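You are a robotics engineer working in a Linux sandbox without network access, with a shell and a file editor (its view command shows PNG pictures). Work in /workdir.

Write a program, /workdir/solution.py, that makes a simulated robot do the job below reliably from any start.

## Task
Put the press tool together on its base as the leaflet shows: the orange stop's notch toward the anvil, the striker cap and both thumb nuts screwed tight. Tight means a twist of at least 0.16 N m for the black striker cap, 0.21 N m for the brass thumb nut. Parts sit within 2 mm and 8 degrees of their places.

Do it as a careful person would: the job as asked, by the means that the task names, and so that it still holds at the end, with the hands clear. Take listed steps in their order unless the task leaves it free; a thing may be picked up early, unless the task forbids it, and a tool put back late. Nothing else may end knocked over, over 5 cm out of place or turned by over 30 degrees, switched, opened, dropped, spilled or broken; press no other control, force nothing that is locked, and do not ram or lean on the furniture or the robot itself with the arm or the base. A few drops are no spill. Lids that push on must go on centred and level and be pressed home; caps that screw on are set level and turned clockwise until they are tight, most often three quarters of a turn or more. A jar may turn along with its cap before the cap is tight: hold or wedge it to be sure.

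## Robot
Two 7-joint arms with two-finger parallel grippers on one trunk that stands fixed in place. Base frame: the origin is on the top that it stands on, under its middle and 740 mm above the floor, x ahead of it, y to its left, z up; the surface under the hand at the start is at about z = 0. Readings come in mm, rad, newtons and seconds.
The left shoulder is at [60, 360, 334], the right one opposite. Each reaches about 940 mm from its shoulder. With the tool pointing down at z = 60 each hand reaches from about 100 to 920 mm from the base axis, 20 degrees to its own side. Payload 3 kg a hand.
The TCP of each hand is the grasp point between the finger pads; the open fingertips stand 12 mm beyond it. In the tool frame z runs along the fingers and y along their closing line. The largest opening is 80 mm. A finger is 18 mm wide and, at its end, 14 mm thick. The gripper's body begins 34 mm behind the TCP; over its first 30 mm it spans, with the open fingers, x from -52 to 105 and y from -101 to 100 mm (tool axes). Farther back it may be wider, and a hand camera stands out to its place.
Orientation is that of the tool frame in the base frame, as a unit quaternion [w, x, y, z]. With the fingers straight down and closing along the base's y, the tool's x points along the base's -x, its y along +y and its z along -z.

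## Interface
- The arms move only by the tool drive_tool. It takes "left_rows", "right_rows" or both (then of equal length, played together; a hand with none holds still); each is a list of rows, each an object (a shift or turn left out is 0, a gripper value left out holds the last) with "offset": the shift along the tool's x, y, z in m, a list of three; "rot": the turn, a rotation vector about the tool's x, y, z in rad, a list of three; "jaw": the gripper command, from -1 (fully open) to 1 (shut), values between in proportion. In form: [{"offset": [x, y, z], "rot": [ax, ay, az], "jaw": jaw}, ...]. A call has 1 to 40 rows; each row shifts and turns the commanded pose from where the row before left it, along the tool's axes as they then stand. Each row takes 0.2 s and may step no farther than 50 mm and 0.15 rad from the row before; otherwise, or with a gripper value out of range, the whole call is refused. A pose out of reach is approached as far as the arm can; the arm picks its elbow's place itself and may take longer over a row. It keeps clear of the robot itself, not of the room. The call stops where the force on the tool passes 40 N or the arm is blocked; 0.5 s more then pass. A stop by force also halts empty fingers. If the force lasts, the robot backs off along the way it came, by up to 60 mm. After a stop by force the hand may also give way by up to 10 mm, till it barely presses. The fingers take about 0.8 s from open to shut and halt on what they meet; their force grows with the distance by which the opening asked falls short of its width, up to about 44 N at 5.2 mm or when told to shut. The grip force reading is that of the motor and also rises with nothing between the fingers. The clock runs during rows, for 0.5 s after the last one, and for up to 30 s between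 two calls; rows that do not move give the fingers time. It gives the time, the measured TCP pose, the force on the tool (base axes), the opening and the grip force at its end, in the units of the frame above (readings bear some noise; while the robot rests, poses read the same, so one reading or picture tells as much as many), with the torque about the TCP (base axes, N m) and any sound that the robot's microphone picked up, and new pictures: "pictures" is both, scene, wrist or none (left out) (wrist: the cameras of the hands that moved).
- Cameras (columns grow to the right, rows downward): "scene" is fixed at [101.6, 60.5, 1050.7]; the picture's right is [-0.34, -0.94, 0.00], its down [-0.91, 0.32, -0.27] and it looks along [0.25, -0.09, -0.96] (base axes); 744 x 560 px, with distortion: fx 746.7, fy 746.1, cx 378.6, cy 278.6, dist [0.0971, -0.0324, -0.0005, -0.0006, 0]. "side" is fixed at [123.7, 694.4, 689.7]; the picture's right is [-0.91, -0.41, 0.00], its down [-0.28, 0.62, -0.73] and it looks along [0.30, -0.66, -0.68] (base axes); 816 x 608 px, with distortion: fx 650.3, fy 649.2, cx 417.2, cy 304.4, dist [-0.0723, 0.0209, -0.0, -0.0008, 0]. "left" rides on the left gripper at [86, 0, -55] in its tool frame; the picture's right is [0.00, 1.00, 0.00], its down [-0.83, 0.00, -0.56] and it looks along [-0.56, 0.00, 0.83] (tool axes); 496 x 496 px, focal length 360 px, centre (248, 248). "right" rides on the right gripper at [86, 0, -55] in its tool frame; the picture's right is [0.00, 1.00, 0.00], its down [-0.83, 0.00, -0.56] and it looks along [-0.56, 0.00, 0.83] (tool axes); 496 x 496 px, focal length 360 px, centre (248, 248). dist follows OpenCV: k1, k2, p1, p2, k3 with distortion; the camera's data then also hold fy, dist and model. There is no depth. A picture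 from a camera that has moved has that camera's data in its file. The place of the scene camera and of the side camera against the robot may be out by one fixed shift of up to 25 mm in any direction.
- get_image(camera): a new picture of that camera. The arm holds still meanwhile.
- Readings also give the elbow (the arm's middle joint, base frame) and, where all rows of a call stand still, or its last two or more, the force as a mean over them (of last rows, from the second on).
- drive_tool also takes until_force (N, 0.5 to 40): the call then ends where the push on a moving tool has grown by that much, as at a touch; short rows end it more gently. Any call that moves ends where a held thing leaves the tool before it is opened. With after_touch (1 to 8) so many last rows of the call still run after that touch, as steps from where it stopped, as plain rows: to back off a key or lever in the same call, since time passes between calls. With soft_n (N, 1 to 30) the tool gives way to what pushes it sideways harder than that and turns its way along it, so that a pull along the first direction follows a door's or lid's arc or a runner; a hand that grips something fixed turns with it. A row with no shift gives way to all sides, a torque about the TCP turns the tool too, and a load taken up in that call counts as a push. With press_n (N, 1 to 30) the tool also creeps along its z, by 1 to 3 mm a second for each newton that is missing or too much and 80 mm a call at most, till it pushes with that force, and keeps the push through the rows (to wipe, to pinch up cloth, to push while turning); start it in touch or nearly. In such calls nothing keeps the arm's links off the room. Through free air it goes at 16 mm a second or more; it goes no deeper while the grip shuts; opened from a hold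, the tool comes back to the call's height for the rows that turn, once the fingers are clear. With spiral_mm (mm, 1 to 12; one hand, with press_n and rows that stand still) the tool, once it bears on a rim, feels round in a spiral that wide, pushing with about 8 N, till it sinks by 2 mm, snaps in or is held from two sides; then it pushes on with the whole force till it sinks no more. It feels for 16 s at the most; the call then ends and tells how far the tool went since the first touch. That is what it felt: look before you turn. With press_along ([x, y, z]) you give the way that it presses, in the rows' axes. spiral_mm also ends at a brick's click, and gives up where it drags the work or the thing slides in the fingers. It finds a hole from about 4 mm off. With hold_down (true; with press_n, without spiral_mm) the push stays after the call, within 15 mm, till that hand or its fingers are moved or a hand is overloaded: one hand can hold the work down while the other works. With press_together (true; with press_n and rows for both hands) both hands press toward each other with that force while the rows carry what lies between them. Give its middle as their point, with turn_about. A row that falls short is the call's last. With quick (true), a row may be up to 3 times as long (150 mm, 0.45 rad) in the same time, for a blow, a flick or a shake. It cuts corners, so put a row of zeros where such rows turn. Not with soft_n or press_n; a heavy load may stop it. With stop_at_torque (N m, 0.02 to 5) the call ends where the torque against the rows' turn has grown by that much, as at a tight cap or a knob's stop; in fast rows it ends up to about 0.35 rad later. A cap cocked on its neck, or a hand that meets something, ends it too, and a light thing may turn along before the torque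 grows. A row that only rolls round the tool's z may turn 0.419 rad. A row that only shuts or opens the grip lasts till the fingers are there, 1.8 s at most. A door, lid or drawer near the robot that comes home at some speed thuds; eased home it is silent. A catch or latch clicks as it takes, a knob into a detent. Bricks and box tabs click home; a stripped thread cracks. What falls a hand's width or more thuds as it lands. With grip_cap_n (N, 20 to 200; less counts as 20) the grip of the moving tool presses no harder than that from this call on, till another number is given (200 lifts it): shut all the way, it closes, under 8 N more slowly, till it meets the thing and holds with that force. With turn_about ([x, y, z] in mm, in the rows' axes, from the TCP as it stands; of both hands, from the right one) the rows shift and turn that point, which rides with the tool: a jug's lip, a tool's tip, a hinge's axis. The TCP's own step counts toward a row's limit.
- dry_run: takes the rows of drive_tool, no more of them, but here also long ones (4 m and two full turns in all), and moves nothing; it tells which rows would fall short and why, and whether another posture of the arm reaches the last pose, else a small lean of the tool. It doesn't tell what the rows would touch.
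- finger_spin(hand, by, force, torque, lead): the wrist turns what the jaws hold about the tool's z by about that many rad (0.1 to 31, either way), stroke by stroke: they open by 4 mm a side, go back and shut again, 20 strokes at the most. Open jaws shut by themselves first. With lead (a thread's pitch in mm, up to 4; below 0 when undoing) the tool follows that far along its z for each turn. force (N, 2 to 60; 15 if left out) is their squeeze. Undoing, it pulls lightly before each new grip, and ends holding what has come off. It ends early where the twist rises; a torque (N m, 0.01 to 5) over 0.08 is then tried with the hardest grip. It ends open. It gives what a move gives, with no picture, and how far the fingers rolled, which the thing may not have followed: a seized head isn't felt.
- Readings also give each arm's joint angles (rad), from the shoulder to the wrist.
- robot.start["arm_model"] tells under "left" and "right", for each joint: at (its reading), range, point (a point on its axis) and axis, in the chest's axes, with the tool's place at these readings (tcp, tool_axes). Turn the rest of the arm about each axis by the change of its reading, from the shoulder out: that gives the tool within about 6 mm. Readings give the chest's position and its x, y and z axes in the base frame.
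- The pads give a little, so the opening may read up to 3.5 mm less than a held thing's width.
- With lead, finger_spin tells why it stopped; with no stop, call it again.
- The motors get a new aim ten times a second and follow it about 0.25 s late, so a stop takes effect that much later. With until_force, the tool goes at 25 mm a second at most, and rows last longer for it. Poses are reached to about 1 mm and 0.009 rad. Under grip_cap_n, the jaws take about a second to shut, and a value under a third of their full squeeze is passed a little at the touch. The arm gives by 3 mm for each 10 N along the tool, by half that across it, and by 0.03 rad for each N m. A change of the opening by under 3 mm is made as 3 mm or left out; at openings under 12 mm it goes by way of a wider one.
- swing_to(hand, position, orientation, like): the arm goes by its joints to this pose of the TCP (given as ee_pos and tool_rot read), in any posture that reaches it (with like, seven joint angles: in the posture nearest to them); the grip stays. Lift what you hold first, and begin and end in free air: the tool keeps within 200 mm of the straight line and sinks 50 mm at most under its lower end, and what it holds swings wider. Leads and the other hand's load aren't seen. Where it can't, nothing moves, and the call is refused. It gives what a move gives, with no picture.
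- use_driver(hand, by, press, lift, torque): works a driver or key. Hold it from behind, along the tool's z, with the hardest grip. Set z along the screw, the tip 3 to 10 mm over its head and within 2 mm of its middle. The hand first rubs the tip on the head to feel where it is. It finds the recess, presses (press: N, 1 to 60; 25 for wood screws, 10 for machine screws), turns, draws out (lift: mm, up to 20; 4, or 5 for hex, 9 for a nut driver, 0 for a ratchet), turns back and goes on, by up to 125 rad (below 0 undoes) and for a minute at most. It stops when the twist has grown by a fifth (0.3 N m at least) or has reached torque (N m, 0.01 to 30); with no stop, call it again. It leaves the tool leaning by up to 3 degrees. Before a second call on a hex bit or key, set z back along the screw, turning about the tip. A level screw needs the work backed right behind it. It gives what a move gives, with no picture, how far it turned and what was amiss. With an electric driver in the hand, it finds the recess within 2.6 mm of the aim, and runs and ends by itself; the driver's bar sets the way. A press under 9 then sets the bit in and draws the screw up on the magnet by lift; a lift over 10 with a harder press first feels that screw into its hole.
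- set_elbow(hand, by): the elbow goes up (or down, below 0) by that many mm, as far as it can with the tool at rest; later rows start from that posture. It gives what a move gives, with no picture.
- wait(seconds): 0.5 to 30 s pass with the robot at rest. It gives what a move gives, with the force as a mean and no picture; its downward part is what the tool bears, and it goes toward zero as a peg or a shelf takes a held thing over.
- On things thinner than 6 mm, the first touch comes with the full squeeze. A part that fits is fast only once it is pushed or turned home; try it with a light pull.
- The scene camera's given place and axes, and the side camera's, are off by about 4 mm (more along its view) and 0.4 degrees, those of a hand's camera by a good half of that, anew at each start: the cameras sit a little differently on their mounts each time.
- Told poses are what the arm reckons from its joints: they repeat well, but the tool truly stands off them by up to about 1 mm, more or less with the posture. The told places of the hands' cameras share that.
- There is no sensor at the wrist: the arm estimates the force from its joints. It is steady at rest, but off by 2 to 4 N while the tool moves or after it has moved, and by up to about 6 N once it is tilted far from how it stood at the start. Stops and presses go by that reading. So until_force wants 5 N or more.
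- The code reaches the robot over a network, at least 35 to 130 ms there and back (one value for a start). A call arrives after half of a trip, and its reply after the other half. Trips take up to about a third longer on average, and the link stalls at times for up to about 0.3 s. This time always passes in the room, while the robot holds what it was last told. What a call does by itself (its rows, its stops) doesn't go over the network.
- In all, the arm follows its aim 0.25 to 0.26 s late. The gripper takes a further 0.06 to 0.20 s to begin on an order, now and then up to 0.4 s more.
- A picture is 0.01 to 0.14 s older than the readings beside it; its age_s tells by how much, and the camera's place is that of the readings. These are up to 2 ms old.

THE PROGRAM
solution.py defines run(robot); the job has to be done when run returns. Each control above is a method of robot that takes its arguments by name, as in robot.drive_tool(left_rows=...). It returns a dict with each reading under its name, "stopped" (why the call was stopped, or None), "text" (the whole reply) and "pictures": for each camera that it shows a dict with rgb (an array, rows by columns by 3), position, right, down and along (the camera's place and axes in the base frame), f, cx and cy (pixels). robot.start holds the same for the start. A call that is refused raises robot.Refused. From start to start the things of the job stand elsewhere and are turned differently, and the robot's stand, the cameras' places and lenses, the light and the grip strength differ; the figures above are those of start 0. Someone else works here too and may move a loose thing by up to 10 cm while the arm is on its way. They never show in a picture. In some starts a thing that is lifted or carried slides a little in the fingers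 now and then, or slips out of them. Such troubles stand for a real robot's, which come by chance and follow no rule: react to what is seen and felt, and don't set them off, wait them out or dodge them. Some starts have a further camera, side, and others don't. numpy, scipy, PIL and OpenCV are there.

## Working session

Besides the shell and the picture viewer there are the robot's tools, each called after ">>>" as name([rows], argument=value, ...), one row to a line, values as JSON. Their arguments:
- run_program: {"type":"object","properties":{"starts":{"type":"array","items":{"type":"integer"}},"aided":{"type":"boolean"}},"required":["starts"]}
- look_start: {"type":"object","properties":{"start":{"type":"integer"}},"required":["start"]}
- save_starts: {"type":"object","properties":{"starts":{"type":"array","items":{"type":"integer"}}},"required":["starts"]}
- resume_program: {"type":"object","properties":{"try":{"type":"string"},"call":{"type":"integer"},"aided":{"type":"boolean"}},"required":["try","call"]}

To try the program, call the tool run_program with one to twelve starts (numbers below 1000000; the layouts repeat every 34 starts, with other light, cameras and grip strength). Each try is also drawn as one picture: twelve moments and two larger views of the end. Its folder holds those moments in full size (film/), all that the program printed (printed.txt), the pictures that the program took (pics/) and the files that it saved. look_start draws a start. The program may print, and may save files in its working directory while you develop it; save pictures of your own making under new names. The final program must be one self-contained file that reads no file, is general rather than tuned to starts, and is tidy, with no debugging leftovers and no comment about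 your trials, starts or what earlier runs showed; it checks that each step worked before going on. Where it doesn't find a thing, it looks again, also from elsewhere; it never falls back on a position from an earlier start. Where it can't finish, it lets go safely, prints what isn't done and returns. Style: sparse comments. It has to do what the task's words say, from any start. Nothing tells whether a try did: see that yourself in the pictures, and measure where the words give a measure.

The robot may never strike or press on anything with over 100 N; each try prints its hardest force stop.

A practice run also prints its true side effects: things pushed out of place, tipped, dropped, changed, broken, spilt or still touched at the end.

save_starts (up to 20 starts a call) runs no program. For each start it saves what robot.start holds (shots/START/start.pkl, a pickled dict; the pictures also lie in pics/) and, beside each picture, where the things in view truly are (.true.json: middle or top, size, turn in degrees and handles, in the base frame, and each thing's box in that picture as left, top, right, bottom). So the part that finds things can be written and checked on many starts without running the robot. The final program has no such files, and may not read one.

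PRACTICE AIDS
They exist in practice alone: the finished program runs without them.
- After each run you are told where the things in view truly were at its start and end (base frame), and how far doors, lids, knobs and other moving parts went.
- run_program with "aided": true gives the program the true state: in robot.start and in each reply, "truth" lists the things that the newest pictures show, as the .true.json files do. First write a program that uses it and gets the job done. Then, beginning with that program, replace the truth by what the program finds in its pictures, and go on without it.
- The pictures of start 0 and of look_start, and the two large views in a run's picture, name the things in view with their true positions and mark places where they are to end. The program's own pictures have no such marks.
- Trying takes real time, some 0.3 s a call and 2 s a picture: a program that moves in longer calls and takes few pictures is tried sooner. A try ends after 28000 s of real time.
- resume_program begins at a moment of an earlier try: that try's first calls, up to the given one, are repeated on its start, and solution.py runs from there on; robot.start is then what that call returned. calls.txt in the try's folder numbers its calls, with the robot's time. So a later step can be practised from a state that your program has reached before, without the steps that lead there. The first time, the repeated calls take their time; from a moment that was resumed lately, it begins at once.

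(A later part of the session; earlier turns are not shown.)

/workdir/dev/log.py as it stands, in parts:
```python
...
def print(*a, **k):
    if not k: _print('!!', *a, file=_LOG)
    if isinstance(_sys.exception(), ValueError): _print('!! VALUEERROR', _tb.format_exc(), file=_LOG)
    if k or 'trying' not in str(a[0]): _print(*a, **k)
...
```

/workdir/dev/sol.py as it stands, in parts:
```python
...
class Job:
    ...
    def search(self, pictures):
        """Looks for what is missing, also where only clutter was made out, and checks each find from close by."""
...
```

```bash
cd /workdir; cut -c1-230 runs/030_start205/log.txt | sed -n '131,420p' | grep -v " pic \|swing\|> search" | head -130
```

```text
> deliver right seat:dowel
< HELD dowel true-grasp [-0.1  0.5  0.8] tilt 0 seen-true [-0.4 -0.6  0.4] tilt 1 sh 0.85
< find_load -> None 0.0s
< find_base -> True <base [185.9 117.2  60.8] tilt 0 s0.64 sh0.92 n231 t0.90 c0.02 err [-1.1  0.2 -0.2] true tilt 0> 0.1s
  #100 t185.7 drive r [190.  160.   59.6] F [-2.7 -0.9  2.5] Tz 0.1 gap 7.0 37.5   
< HELD dowel true-grasp [-0.4  0.   1.6] tilt 1 seen-true [-0.2 -0.1 -0.4] tilt 0 sh 0.77
< find_load -> None 0.0s
  #102 t187.2 drive r [190.1 160.1  45. ] F [-1.8 -4.6  6.2] Tz 0.14 gap 7.0 38.0 {'until_force': 10}  
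< insert -> True 0.0s
  #103 t188.7 drive r [190. 160.  45.] F [-1.4 -2.1  1. ] Tz 0.14 gap 16.1 0.1   
  #104 t189.7 drive r [190.6 160.   73.4] F [-2.2 -0.7 -0.3] Tz -0.06 gap 16.1 0.2   
< find_base -> True <base [185.9 117.   60.8] tilt 0 s0.66 sh0.91 n242 t0.91 c0.02 err [-1.1  0.  -0.2] true tilt 0> 0.1s
< height_over_seat -> -1.65 <dowel [189.8 160.   29.4] tilt 0 s0.56 sh0.61 n52 t1.00 c0.77 err [-1.2  0.  -1.6] true tilt 0> <dowel [189.8 160.   29.3] tilt 0 s0.56 sh0.61 n52 t1.00 c0.77 err [-1.2  0.  -1.7] true tilt 0> 0.1s
< measure -> -1.65 0.2s
< direct_pick -> [leg(right 2.2 gap 30) grip(8 0.0 askew 0.0 lie 0) leg(right 1.3 gap 16)] 0.9s
> pick <dowel [ 359.9 -206.9   23. ] tilt 0 s0.62 sh0.63 n127 t0.77 c0.40 err [-1.1  1.1  0. ] true tilt 0> leg(right 2.2 gap 30) grip(8 0.0 askew 0.0 lie 0) leg(right 1.3 gap 16)
  #106 t192.1 drive r [190.4 160.2  73.2] F [-2.  -0.8 -0.3] Tz -0.07 gap 30.2 0.1   
< find_part -> True <dowel [ 360.7 -207.2   23. ] tilt 0 s0.70 sh0.70 n46 t1.00 c0.29 err [-0.3  0.8  0. ] true tilt 0> 0.1s
  #110 t198.4 drive r [ 360.3 -207.5   61.1] F [-1.5  0.   2.8] Tz 0.0 gap 30.2 0.0   
  #111 t200.1 drive r [ 360.3 -207.2   36.4] F [-2.  -1.9  3.3] Tz 0.05 gap 30.2 0.1 {'until_force': 12}  
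< find_part -> True <dowel [ 360.6 -207.6   23. ] tilt 0 s0.63 sh0.63 n54 t1.00 c0.20 err [-0.4  0.4  0. ] true tilt 0> 0.1s
  #113 t201.2 drive r [ 360.6 -207.4   35.7] F [-1.6 -1.   2.1] Tz 0.07 gap 30.2 0.0   
  #114 t202.4 drive r [ 360.6 -207.4   35.7] F [-1.5 -0.9  2.2] Tz 0.06 gap 7.0 38.0   
  #115 t203.7 drive r [ 360.2 -207.5   96. ] F [-1.   0.7  1. ] Tz -0.04 gap 7.0 37.5   
> deliver right seat:dowel
!! the right arm was stopped on its way: stopped (right hand): the held thing left the tool; the commanded pose is now the measured one; trying again
> recover seat:dowel
  #117 t206.5 wait r [ 364.8 -177.8   99.1] F [-3.5 -1.4  1.4] Tz -0.02 gap 0.0 28.9 {'seconds': 1.0}  
  #118 t207.3 drive r [ 364.8 -177.8   99.1] F [-3.4 -1.5  1.3] Tz -0.01 gap 0.0 28.7   
  #119 t209.8 drive r [ 364.  -179.9  144. ] F [-3.2 -3.2  2.7] Tz -0.07 gap 0.0 28.6 {'until_force': 20}  
  #120 t211.2 drive r [ 364.  -179.9  143.9] F [-3.3 -3.1  2.7] Tz -0.07 gap 80.1 0.1   
> find_lost dowel
< inventory {'dowel': 1} missing {'dowel': 1} -540.0 740.0 0.3s
< NO ROUTE [0.48, 0.4, 0.78, 2.17, 0.0, 0.78, -1.91] [0.26, 0.4, 1.41, 2.38, -0.57, 0.78, 1.57] [[199.0, 166.0, 158.0], [3.0, 128.0, 189.0]] arm [40.  23.8] hand [40.  20.1] 6.6s
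< inspect <dowel [105.4 135.6  27.9] tilt 90 s0.90 sh0.90 n60 t1.00 c0.33 err [-85.6 -24.4  -3.1] true tilt 0> [<dowel [105.4 135.6  27.9] tilt 90 s0.42 sh0.42 n236 t0.93 c0.35 err [-85.6 -24.4  -3.1] true tilt 0>] kept 13.0s
< direct_pick -> None 1.9s
> set_aside <dowel [105.4 135.6  27.9] tilt 90 s0.90 sh0.90 n60 t1.00 c0.33 err [-85.6 -24.4  -3.1] true tilt 0>
> find_near [116.1 148.8  27.9]
< inventory {'dowel': 1} missing {'dowel': 1} -540.0 740.0 0.2s
< inspect <dowel [146.3 193.7  27.9] tilt 90 s0.58 sh0.58 n53 t1.00 c0.18 err [-44.7  33.7  -3.1] true tilt 0> [<dowel [146.3 193.7  27.9] tilt 90 s0.39 sh0.39 n172 t0.82 c0.32 err [-44.7  33.7  -3.1] true tilt 0>] kept 6.1s
!! no hand can take the dowel; trying again
> recover seat:dowel
  #140 t283.0 wait r [109.6  76.2 181.8] F [ 0.6 -1.7  2.3] Tz 0.04 gap 80.1 0.1 {'seconds': 1.0}  
< direct_pick -> None 2.6s
> set_aside <dowel [146.3 193.7  27.9] tilt 90 s0.58 sh0.58 n53 t1.00 c0.18 err [-44.7  33.7  -3.1] true tilt 0>
> find_near [135.6 180.5  27.9]
< inventory {'dowel': 1} missing {'dowel': 1} -540.0 740.0 0.1s
< inspect <dowel [254.4 678.4   3.9] tilt 90 s0.52 sh0.60 n43 t0.82 c0.47 err [ 63.4 518.4 -27.1] true tilt 0> [] DROPPED 6.2s
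< inventory {'dowel': 1} missing {'dowel': 1} -540.0 740.0 0.1s
< inspect <dowel [268.5 652.9   3.9] tilt 90 s0.44 sh0.49 n94 t1.00 c0.80 err [ 77.5 492.9 -27.1] true tilt 0> [] DROPPED 5.9s
< inventory {'dowel': 1} missing {'dowel': 1} -540.0 740.0 0.1s
< inspect <dowel [259.4 625.4   3.9] tilt 90 s0.29 sh0.43 n94 t0.85 c0.72 err [ 68.4 465.4 -27.1] true tilt 0> [] DROPPED 5.9s
< inventory {'dowel': 1} missing {'dowel': 1} -540.0 740.0 0.1s
< inventory {'dowel': 1} missing {'dowel': 1} -540.0 740.0 0.1s
< inspect <dowel [253.6 525.    3.9] tilt 90 s0.63 sh0.63 n63 t0.87 c0.40 err [ 62.6 365.  -27.1] true tilt 0> [] DROPPED 4.2s
< inventory {'dowel': 1} missing {'dowel': 1} -540.0 740.0 0.1s
< inspect <dowel [363.1 416.5  25.9] tilt 90 s0.76 sh0.90 n29 t0.97 c0.00 err [172.1 256.5  -5.1] true tilt 0> [<dowel [363.1 416.5  25.9] tilt 90 s0.37 sh0.37 n236 t0.78 c0.35 err [172.1 256.5  -5.1] true tilt 0>] kept 7.6s
!! no hand can take the dowel; trying again
> recover seat:dowel
  #182 t426.1 wait r [ 528.4 -359.9  625.4] F [-1.3  0.6 -0.2] Tz 0.06 gap 80.1 0.1 {'seconds': 1.0}  
< direct_pick -> None 2.3s
> set_aside <dowel [363.1 416.5  25.9] tilt 90 s0.76 sh0.90 n29 t0.97 c0.00 err [172.1 256.5  -5.1] true tilt 0>
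< direct_pick -> [leg(right 1.0 gap 30) grip(8 1.7 askew 0.0 lie 1) leg(right 1.7 gap 16)] 0.4s
> pick <dowel [363.1 416.5  25.9] tilt 90 s0.76 sh0.90 n29 t0.97 c0.00 err [172.1 256.5  -5.1] true tilt 0> leg(left 3.2 gap 56.0) grip(34.0 12.0 askew 0.0 lie 1) leg(left 0.4 gap 48.0)
  #183 t430.5 drive l [348.2 562.7 157.5] F [ 0.6 -0.9  0.5] Tz -0.2 gap 55.9 0.1   
< find_part -> False <dowel [363.8 413.8  25.9] tilt 90 s0.12 sh0.30 n92 t0.60 c0.58 err [172.8 253.8  -5.1] true tilt 0> 0.0s
> find_near [346.2 417.9  25.9]
< inventory {'dowel': 1} missing {'dowel': 1} -540.0 740.0 0.1s
< inventory {'dowel': 1} missing {'dowel': 1} -540.0 740.0 0.2s
< inspect <dowel [238.2 687.8   3.9] tilt 90 s0.52 sh0.52 n61 t0.90 c0.38 err [ 47.2 527.8 -27.1] true tilt 0> [] DROPPED 6.8s
< inventory {'dowel': 1} missing {'dowel': 1} -540.0 740.0 0.2s
< inspect <dowel [246.7 688.8   3.9] tilt 90 s0.69 sh0.69 n59 t0.93 c0.58 err [ 55.7 528.8 -27.1] true tilt 0> [] DROPPED 6.3s
< inventory {'dowel': 1} missing {'dowel': 1} -540.0 740.0 0.1s
< inspect <dowel [276.1 704.1   3.9] tilt 90 s0.57 sh0.57 n72 t0.94 c0.47 err [ 85.1 544.1 -27.1] true tilt 0> [] DROPPED 7.3s
< inventory {'dowel': 1} missing {'dowel': 1} -540.0 740.0 0.2s
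< inspect <dowel [238.  653.4   3.9] tilt 90 s0.47 sh0.47 n47 t0.91 c0.52 err [ 47.  493.4 -27.1] true tilt 0> [] DROPPED 8.2s
< inventory {'dowel': 1} missing {'dowel': 1} -540.0 740.0 0.4s
< inspect <dowel [274.1 640.9  17. ] tilt 0 s0.57 sh0.57 n65 t1.00 c0.63 err [ 83.1 480.9 -14. ] true tilt 0> [] DROPPED 6.9s
< inventory {'dowel': 1} missing {'dowel': 1} -540.0 740.0 0.3s
< inspect <dowel [510.3 142.4   3.9] tilt 90 s0.33 sh0.33 n57 t0.81 c0.31 err [319.3 -17.6 -27.1] true tilt 0> [<dowel [510.3 142.4   3.9] tilt 90 s0.35 sh0.35 n54 t0.95 c0.43 err [319.3 -17.6 -27.1] true tilt 0>] kept 5.0s
< direct_pick -> None 1.6s
> set_aside <dowel [510.3 142.4   3.9] tilt 90 s0.33 sh0.33 n57 t0.81 c0.31 err [319.3 -17.6 -27.1] true tilt 0>
> find_near [519.6 128.2   3.9]
< inventory {'dowel': 1} missing {'dowel': 1} -540.0 740.0 0.2s
< inventory {'dowel': 1} missing {'dowel': 1} -540.0 740.0 0.1s
< inspect <dowel [531.8 721.    3.9] tilt 90 s0.81 sh0.81 n36 t0.96 c0.20 err [340.8 561.  -27.1] true tilt 0> [<dowel [531.8 721.    3.9] tilt 90 s0.30 sh0.36 n256 t0.91 c0.70 err [340.8 561.  -27.1] true tilt 0>] kept 5.7s
!! no hand can take the dowel; trying again
> recover seat:dowel
  #244 t635.6 wait r [ 528.8 -360.   625.9] F [-1.6 -3.2  1.9] Tz 0.04 gap 80.1 0.0 {'seconds': 1.0}  
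< direct_pick -> [leg(left 0.6 gap 30) grip(8 1.7 askew 0.0 lie 1) leg(left 1.8 gap 16)] 0.2s
> pick <dowel [531.8 721.    3.9] tilt 90 s0.81 sh0.81 n36 t0.96 c0.20 err [340.8 561.  -27.1] true tilt 0> leg(left 0.6 gap 30) grip(8 1.7 askew 0.0 lie 1) leg(left 1.8 gap 16)
  #245 t637.0 drive l [433.4 748.2 188.6] F [ 0.6 -0.2  0.7] Tz -0.21 gap 29.9 0.1   
!! the left arm was stopped on its way: stopped (left hand): the force on the tool passed its limit at 40 N (the readings are from after the stop); the commanded pose is now the measured one; trying again
> recover seat:dowel
  #247 t641.0 wait r [ 528.7 -360.   625.9] F [-0.7 -3.9  1.9] Tz 0.07 gap 80.1 0.1 {'seconds': 1.0}  
  #248 t643.5 drive l [523.8 753.4 129.2] F [ 0.5 -0.3  0.7] Tz -0.4 gap 29.9 0.0 {'until_force': 20}  
< direct_pick -> [leg(left 1.4 gap 30) grip(8 2.3 askew 0.0 lie 1) leg(left 1.3 gap 16)] 0.1s
> pick <dowel [531.8 721.    3.9] tilt 90 s0.81 sh0.81 n36 t0.96 c0.20 err [340.8 561.  -27.1] true tilt 0> leg(left 1.4 gap 30) grip(8 2.3 askew 0.0 lie 1) leg(left 1.3 gap 16)
  #249 t644.4 drive l [523.9 753.5 129.5] F [ 0.3 -0.2  0.8] Tz -0.39 gap 29.9 0.1   
!! the left arm was stopped on its way: stopped (left hand): the force on the tool passed its limit at 55 N (the readings are from after the stop); the commanded pose is now the measured one; trying again
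> recover seat:dowel
  #251 t650.3 wait r [ 528.7 -360.1  625.9] F [ 0.3 -0.6 -0.1] Tz -0.04 gap 80.1 0.0 {'seconds': 1.0}  
  #252 t652.8 drive l [530.5 760.9 123.4] F [ 1.5 -1.2  2.3] Tz -0.63 gap 29.9 0.0 {'until_force': 20}  
< direct_pick -> [leg(left 0.7 gap 30) grip(8 1.7 askew 0.0 lie 1) leg(left 1.7 gap 16)] 0.2s
> pick <dowel [531.8 721.    3.9] tilt 90 s0.81 sh0.81 n36 t0.96 c0.20 err [340.8 561.  -27.1] true tilt 0> leg(left 0.7 gap 30) grip(8 1.7 askew 0.0 lie 1) leg(left 1.7 gap 16)
  #253 t653.8 drive l [530.5 760.9 123.3] F [ 1.2 -1.   2.3] Tz -0.61 gap 29.9 0.1   
!! the left arm was stopped on its way: stopped (left hand): the force on the tool passed its limit at 40 N (the readings are from after the stop); the commanded pose is now the measured one; trying again
> recover seat:dowel
  #255 t659.4 wait r [ 528.6 -360.3  625.8] F [-1.4 -0.7  1.4] Tz -0.06 gap 80.1 0.0 {'seconds': 1.0}  
  #256 t661.8 drive l [524.3 760.1 122.7] F [ 1.  -1.6  2.1] Tz -0.47 gap 29.9 0.0 {'until_force': 20}  
< direct_pick -> [leg(left 1.4 gap 30) grip(8 2.3 askew 0.0 lie 1) leg(left 1.4 gap 16)] 0.1s
> pick <dowel [531.8 721.    3.9] tilt 90 s0.81 sh0.81 n36 t0.96 c0.20 err [340.8 561.  -27.1] true tilt 0> leg(left 1.4 gap 30) grip(8 2.3 askew 0.0 lie 1) leg(left 1.4 gap 16)
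  #257 t662.7 drive l [524.3 760.1 122.5] F [ 0.7 -1.7  2.1] Tz -0.44 gap 29.9 0.1   
!! Giving up: the left arm was stopped on its way: stopped (left hand): the force on the tool passed its limit at 52 N (the readings are from after the stop); the commanded pose is now the measured one
> finish
!! Not done: dowel, stop, collar, collar, stripper, spring, spring, plate, punch, cap, nut, nut
cpu 217.871855563
```

```bash
cd /workdir; grep -n "#11[6-9] \|#12[0-9] \|#13[0-9] " runs/030_start205/log.txt | cut -c1-130; cat dev/m.py; grep -h "inspect <dowel\|inspect <punch" runs/02[4-9]*/log.txt runs/030*/log.txt | python3 -c "
import sys,re
for l in sys.stdin:
    m=re.search(r'\[<(\w+) \[(.*?)\] tilt (\d+) s([\d.]+) sh([\d.]+) n(\d+) t([\d.]+) c([\d.]+) (?:err \[(.*?)\] true tilt (\d+))?',l)
    if m:
        e=max(abs(float(x)) for x in m[9].split()) if m[9] else -1
        print(m[1],'TRUE ' if 0<=e<8 else 'ghost',m[2],'tilt',m[3],'s',m[4],'sh',m[5],'n',m[6],'t',m[7],'c',m[8],round(e))
" | sort
```

```text
166:  #116 t204.9 swing r [ 364.9 -175.7   99. ] F [-1.5  1.5  1.5] Tz -0.04 gap 0.0 29.1  the held thing left the tool; the comma
169:  #117 t206.5 wait r [ 364.8 -177.8   99.1] F [-3.5 -1.4  1.4] Tz -0.02 gap 0.0 28.9 {'seconds': 1.0}  
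170:  #118 t207.3 drive r [ 364.8 -177.8   99.1] F [-3.4 -1.5  1.3] Tz -0.01 gap 0.0 28.7   
171:  #119 t209.8 drive r [ 364.  -179.9  144. ] F [-3.2 -3.2  2.7] Tz -0.07 gap 0.0 28.6 {'until_force': 20}  
172:  #120 t211.2 drive r [ 364.  -179.9  143.9] F [-3.3 -3.1  2.7] Tz -0.07 gap 80.1 0.1   
174:  #121 t213.0 swing r [ 485.2 -248.   275.6] F [-2.4 -0.3  1.9] Tz -0.07 gap 80.1 0.0   
175:  #122 pic right
178:  #123 t225.6 swing r [199.  166.5 158. ] F [-2.8 -0.6  1.6] Tz -0.01 gap 80.1 0.1   
179:  #124 pic right
181:  #125 t235.5 swing r [ 539.8 -174.7  331.9] F [-2.5 -2.3  3.4] Tz -0.11 gap 80.1 0.0   
182:  #126 t237.4 swing r [ 528.  -359.7  626.3] F [-1.8 -1.   1.7] Tz 0.04 gap 80.1 0.0   
183:  #127 t242.2 swing l [133.7  56.1 157.2] F [-1.2 -0.1  0. ] Tz -0.08 gap 80.1 0.1   
184:  #128 pic left
185:  #129 t243.4 swing l [133.9  56.1 157.3] F [-1.1 -0.4  0.1] Tz -0.08 gap 80.1 0.0   
186:  #130 pic left
191:  #131 t254.8 swing l [254.5  68.6 178.5] F [ 0.1 -1.   0.5] Tz -0.07 gap 80.1 0.1   
192:  #132 pic left
195:  #133 t260.4 swing l [284.  123.5 182.1] F [0.1 0.1 0.8] Tz 0.06 gap 80.1 0.0   
196:  #134 pic left
197:  #135 t265.4 swing l [528.5 359.8 625.5] F [-0.1  0.2 -0.8] Tz -0.29 gap 80.1 0.2   
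198:  #136 t270.3 swing r [239.8 225.9 213.1] F [-1.7 -1.7  1.6] Tz -0.05 gap 80.1 0.0   
199:  #137 pic right
200:  #138 t275.8 swing r [109.5  76.1 181.8] F [ 0.6 -1.6  2.5] Tz 0.04 gap 80.1 0.2   
201:  #139 pic right
import sys; sys.path.insert(0,'/workdir/dev')
import pickle,cv2,numpy as np,glob
run,cols,scale=sys.argv[1],int(sys.argv[2]),float(sys.argv[3]); ims=[]
for n in sys.argv[4:]:
    f=glob.glob(f'/workdir/runs/{run}/rec/{int(n):04d}_*')[0]
    im=cv2.imdecode(pickle.load(open(f,'rb'))[1]['rgb'],1)[:,:,::-1].copy()
    im=cv2.resize(im,None,fx=scale*496/im.shape[1],fy=scale*496/im.shape[0],interpolation=cv2.INTER_CUBIC if scale>1 else cv2.INTER_AREA); cv2.putText(im,n,(5,16),0,.5,(0,0,255),1); ims.append(im)
while len(ims)%cols: ims.append(ims[0]*0)
cv2.imwrite('/workdir/view/a.png',np.vstack([np.hstack(ims[i:i+cols]) for i in range(0,len(ims),cols)]))
dowel TRUE   299.9 -429.1    3.9 tilt 90 s 0.53 sh 0.53 n 261 t 0.52 c 0.00 2
dowel TRUE   312.5 -438.6    3.9 tilt 90 s 0.57 sh 0.57 n 252 t 0.62 c 0.00 0
dowel TRUE  207.8   7.5   3.9 tilt 90 s 0.49 sh 0.49 n 261 t 0.62 c 0.00 0
dowel TRUE  225.2   1.1   3.9 tilt 90 s 0.62 sh 0.62 n 252 t 0.62 c 0.00 2
dowel TRUE  248.4 222.6  17.  tilt 0 s 0.66 sh 0.66 n 214 t 0.67 c 0.00 1
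dowel TRUE  475.1 241.4   3.9 tilt 90 s 0.46 sh 0.46 n 262 t 0.63 c 0.00 1
dowel TRUE  479.4 223.8   3.9 tilt 90 s 0.47 sh 0.47 n 259 t 0.65 c 0.00 1
dowel ghost   28.3 -272.9    3.9 tilt 90 s 0.67 sh 0.67 n 42 t 1.00 c 0.47 441
dowel ghost   44.  -269.9    3.9 tilt 90 s 0.56 sh 0.56 n 118 t 1.00 c 0.48 425
dowel ghost   45.2 -270.     3.9 tilt 90 s 0.63 sh 0.63 n 54 t 1.00 c 0.46 424
dowel ghost   45.5 -270.4    3.9 tilt 90 s 0.61 sh 0.61 n 98 t 1.00 c 0.43 424
dowel ghost   45.9 -269.6    3.9 tilt 90 s 0.66 sh 0.66 n 53 t 1.00 c 0.45 423
dowel ghost   46.  -269.9    3.9 tilt 90 s 0.64 sh 0.64 n 52 t 1.00 c 0.46 423
dowel ghost   46.1 -269.9    3.9 tilt 90 s 0.64 sh 0.64 n 98 t 1.00 c 0.42 423
dowel ghost   46.2 -270.1    3.9 tilt 90 s 0.67 sh 0.67 n 53 t 1.00 c 0.45 423
dowel ghost   46.5 -269.8    3.9 tilt 90 s 0.64 sh 0.64 n 58 t 1.00 c 0.45 422
dowel ghost   46.6 -269.5    3.9 tilt 90 s 0.64 sh 0.64 n 56 t 1.00 c 0.45 422
dowel ghost   46.7 -269.9    3.9 tilt 90 s 0.61 sh 0.61 n 98 t 1.00 c 0.44 422
dowel ghost   46.9 -269.6    3.9 tilt 90 s 0.63 sh 0.63 n 52 t 1.00 c 0.45 422
dowel ghost   47.5 -269.8    3.9 tilt 90 s 0.63 sh 0.63 n 50 t 1.00 c 0.44 422
dowel ghost   74.  -280.2    3.9 tilt 90 s 0.76 sh 0.76 n 143 t 0.99 c 0.38 395
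dowel ghost   74.1 -280.7    3.9 tilt 90 s 0.79 sh 0.79 n 95 t 0.99 c 0.42 395
dowel ghost   74.2 -280.5    3.9 tilt 90 s 0.77 sh 0.77 n 95 t 0.99 c 0.42 395
dowel ghost   74.3 -280.4    3.9 tilt 90 s 0.78 sh 0.78 n 143 t 0.99 c 0.38 395
dowel ghost   74.3 -280.5    3.9 tilt 90 s 0.78 sh 0.78 n 143 t 0.99 c 0.38 395
dowel ghost   74.4 -280.6    3.9 tilt 90 s 0.76 sh 0.76 n 96 t 0.99 c 0.42 395
dowel ghost   74.5 -280.1    3.9 tilt 90 s 0.74 sh 0.74 n 147 t 0.99 c 0.38 394
dowel ghost   74.5 -280.4    3.9 tilt 90 s 0.68 sh 0.68 n 135 t 0.98 c 0.41 394
dowel ghost   74.5 -280.5    3.9 tilt 90 s 0.73 sh 0.73 n 135 t 0.99 c 0.40 394
dowel ghost   74.5 -280.6    3.9 tilt 90 s 0.86 sh 0.86 n 96 t 0.99 c 0.43 394
dowel ghost   74.6 -280.6    3.9 tilt 90 s 0.69 sh 0.69 n 135 t 0.98 c 0.41 394
dowel ghost   74.6 -281.     3.9 tilt 90 s 0.76 sh 0.76 n 95 t 0.99 c 0.43 394
dowel ghost   74.7 -280.8    3.9 tilt 90 s 0.75 sh 0.75 n 95 t 1.00 c 0.43 394
dowel ghost   74.9 -281.7    3.9 tilt 90 s 0.85 sh 0.85 n 92 t 1.00 c 0.42 394
dowel ghost   75.  -280.8    3.9 tilt 90 s 0.74 sh 0.74 n 141 t 0.99 c 0.38 394
dowel ghost   75.  -280.8    3.9 tilt 90 s 0.84 sh 0.84 n 95 t 0.99 c 0.43 394
dowel ghost   75.1 -281.3    3.9 tilt 90 s 0.77 sh 0.77 n 94 t 1.00 c 0.43 394
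dowel ghost   75.2 -281.2    3.9 tilt 90 s 0.78 sh 0.78 n 94 t 1.00 c 0.43 394
dowel ghost   75.3 -281.8    3.9 tilt 90 s 0.82 sh 0.82 n 96 t 1.00 c 0.47 394
dowel ghost   75.4 -281.     3.9 tilt 90 s 0.69 sh 0.69 n 97 t 0.98 c 0.42 394
dowel ghost   75.5 -280.9    3.9 tilt 90 s 0.71 sh 0.71 n 95 t 0.99 c 0.42 394
dowel ghost   75.5 -282.1    3.9 tilt 90 s 0.84 sh 0.84 n 91 t 1.00 c 0.43 394
dowel ghost  301.9 -110.1   41.  tilt 0 s 0.68 sh 0.71 n 52 t 1.00 c 0.75 271
dowel ghost  491.7 -273.     3.9 tilt 90 s 0.34 sh 0.72 n 101 t 0.34 c 0.14 157
dowel ghost  533.1 -538.9    3.9 tilt 90 s 0.68 sh 0.68 n 123 t 0.99 c 0.36 185
dowel ghost  535.8 -356.2    3.9 tilt 90 s 0.70 sh 0.70 n 118 t 0.88 c 0.21 162
dowel ghost  536.2 -356.     3.9 tilt 90 s 0.76 sh 0.76 n 121 t 0.89 c 0.23 162
dowel ghost  549.1 -341.7    3.9 tilt 90 s 0.45 sh 0.45 n 188 t 0.85 c 0.25 175
dowel ghost  559.9 -342.     3.9 tilt 90 s 0.77 sh 0.77 n 69 t 0.91 c 0.22 186
dowel ghost 105.4 135.6  27.9 tilt 90 s 0.42 sh 0.42 n 236 t 0.93 c 0.35 86
dowel ghost 146.3 193.7  27.9 tilt 90 s 0.39 sh 0.39 n 172 t 0.82 c 0.32 45
dowel ghost 146.8  92.1  25.9 tilt 90 s 0.41 sh 0.41 n 227 t 0.74 c 0.21 473
dowel ghost 169.6 108.8  25.9 tilt 90 s 0.37 sh 0.37 n 235 t 0.85 c 0.45 490
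dowel ghost 242.9 183.1  24.4 tilt 90 s 0.41 sh 0.41 n 240 t 0.71 c 0.22 443
dowel ghost 363.1 416.5  25.9 tilt 90 s 0.37 sh 0.37 n 236 t 0.78 c 0.35 256
dowel ghost 502.  323.5   3.9 tilt 90 s 0.44 sh 0.44 n 115 t 0.95 c 0.38 734
dowel ghost 502.1 175.4   3.9 tilt 90 s 0.54 sh 0.54 n 143 t 0.82 c 0.20 586
dowel ghost 502.5 228.3   3.9 tilt 90 s 0.55 sh 0.55 n 107 t 0.99 c 0.33 639
dowel ghost 502.6 350.7   3.9 tilt 90 s 0.42 sh 0.42 n 96 t 0.97 c 0.29 762
dowel ghost 502.7 426.7   3.9 tilt 90 s 0.80 sh 0.80 n 74 t 0.98 c 0.30 838
dowel ghost 502.8 423.2   3.9 tilt 90 s 0.75 sh 0.75 n 74 t 0.98 c 0.30 834
dowel ghost 502.9 244.9   3.9 tilt 90 s 0.56 sh 0.56 n 96 t 0.99 c 0.33 656
dowel ghost 502.9 270.    3.9 tilt 90 s 0.72 sh 0.72 n 105 t 0.99 c 0.34 681
dowel ghost 503.  488.2   3.9 tilt 90 s 0.76 sh 0.76 n 63 t 1.00 c 0.30 899
dowel ghost 503.2 394.5   3.9 tilt 90 s 0.78 sh 0.78 n 72 t 0.99 c 0.29 806
dowel ghost 510.3 142.4   3.9 tilt 90 s 0.35 sh 0.35 n 54 t 0.95 c 0.43 319
dowel ghost 513.3 578.    3.9 tilt 90 s 0.57 sh 0.57 n 151 t 0.65 c 0.13 989
dowel ghost 515.9 164.4   3.9 tilt 90 s 0.64 sh 0.64 n 157 t 0.67 c 0.15 575
dowel ghost 517.3 160.2   3.9 tilt 90 s 0.52 sh 0.59 n 141 t 0.54 c 0.15 571
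dowel ghost 518.6 577.6   3.9 tilt 90 s 0.84 sh 0.84 n 55 t 0.75 c 0.10 989
dowel ghost 519.1 161.2   3.9 tilt 90 s 0.36 sh 0.53 n 152 t 0.46 c 0.18 572
dowel ghost 519.5 577.9   3.9 tilt 90 s 0.87 sh 0.87 n 54 t 0.74 c 0.09 989
dowel ghost 519.5 578.1   3.9 tilt 90 s 0.84 sh 0.84 n 56 t 0.74 c 0.10 989
dowel ghost 520.  577.6   3.9 tilt 90 s 0.82 sh 0.82 n 68 t 0.80 c 0.17 989
dowel ghost 521.5 577.5   3.9 tilt 90 s 0.90 sh 0.90 n 53 t 0.79 c 0.09 988
dowel ghost 523.9 577.6   3.9 tilt 90 s 0.52 sh 0.58 n 46 t 0.72 c 0.12 989
dowel ghost 531.8 721.    3.9 tilt 90 s 0.30 sh 0.36 n 256 t 0.91 c 0.70 561
punch TRUE   154.7 -265.5   33.5 tilt 0 s 0.85 sh 0.85 n 444 t 0.99 c 0.26 0
punch TRUE   301.8 -593.8   33.5 tilt 0 s 0.67 sh 0.67 n 378 t 0.93 c 0.00 1
punch TRUE   301.9 -593.4   33.5 tilt 0 s 0.70 sh 0.70 n 378 t 0.94 c 0.00 0
punch TRUE   301.9 -593.5   33.5 tilt 0 s 0.71 sh 0.71 n 378 t 0.94 c 0.00 0
punch TRUE   301.9 -593.6   33.5 tilt 0 s 0.63 sh 0.63 n 378 t 0.93 c 0.00 1
punch TRUE   301.9 -593.6   33.5 tilt 0 s 0.68 sh 0.68 n 378 t 0.92 c 0.00 1
punch TRUE   301.9 -593.7   33.5 tilt 0 s 0.69 sh 0.69 n 378 t 0.94 c 0.00 1
punch TRUE   302.  -593.4   33.5 tilt 0 s 0.67 sh 0.67 n 378 t 0.94 c 0.00 0
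punch TRUE   302.  -593.4   33.5 tilt 0 s 0.73 sh 0.73 n 378 t 0.94 c 0.00 0
punch TRUE   302.  -593.5   33.5 tilt 0 s 0.65 sh 0.65 n 378 t 0.94 c 0.00 0
punch TRUE   302.  -593.5   33.5 tilt 0 s 0.68 sh 0.68 n 378 t 0.95 c 0.00 0
punch TRUE   302.1 -593.2   33.5 tilt 0 s 0.78 sh 0.78 n 378 t 0.96 c 0.00 0
punch TRUE   302.1 -593.3   33.5 tilt 0 s 0.70 sh 0.70 n 378 t 0.94 c 0.00 0
punch TRUE   302.1 -593.4   33.5 tilt 0 s 0.74 sh 0.74 n 378 t 0.95 c 0.00 0
punch TRUE   302.1 -593.5   33.5 tilt 0 s 0.62 sh 0.62 n 378 t 0.94 c 0.00 0
punch TRUE   302.1 -593.6   33.5 tilt 0 s 0.70 sh 0.70 n 378 t 0.94 c 0.00 1
punch TRUE   302.2 -593.3   33.5 tilt 0 s 0.80 sh 0.80 n 378 t 0.96 c 0.00 0
punch TRUE   302.2 -593.4   33.5 tilt 0 s 0.70 sh 0.70 n 378 t 0.94 c 0.00 0
punch TRUE   302.2 -593.4   33.5 tilt 0 s 0.71 sh 0.71 n 378 t 0.93 c 0.00 0
punch TRUE   302.2 -593.6   33.5 tilt 0 s 0.70 sh 0.70 n 378 t 0.96 c 0.00 1
punch TRUE   302.2 -593.7   33.5 tilt 0 s 0.67 sh 0.67 n 378 t 0.94 c 0.00 1
punch TRUE   302.3 -592.6   33.5 tilt 0 s 0.63 sh 0.63 n 378 t 0.94 c 0.00 0
punch TRUE   302.3 -593.2   33.5 tilt 0 s 0.67 sh 0.67 n 378 t 0.94 c 0.00 0
punch TRUE   302.3 -593.5   33.5 tilt 0 s 0.68 sh 0.68 n 378 t 0.95 c 0.00 0
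punch TRUE   302.3 -593.7   33.5 tilt 0 s 0.67 sh 0.67 n 378 t 0.94 c 0.00 1
punch TRUE   475.9 -311.1   33.5 tilt 0 s 0.76 sh 0.76 n 378 t 0.99 c 0.01 1
punch TRUE  265.6 -20.3   8.4 tilt 86 s 0.57 sh 0.57 n 398 t 0.59 c 0.02 1
punch TRUE  266.1 -18.5   8.4 tilt 86 s 0.60 sh 0.60 n 460 t 0.58 c 0.01 1
punch TRUE  365.1 -62.9   8.4 tilt 86 s 0.59 sh 0.59 n 477 t 0.68 c 0.00 1
punch ghost 219.9  26.1   8.4 tilt 86 s 0.71 sh 0.71 n 477 t 0.67 c 0.00 -1
```

```bash
cd /workdir; python3 dev/m.py 030_start205 3 1.2 86 105 122 124 128 137
```

```text
(no output)
```

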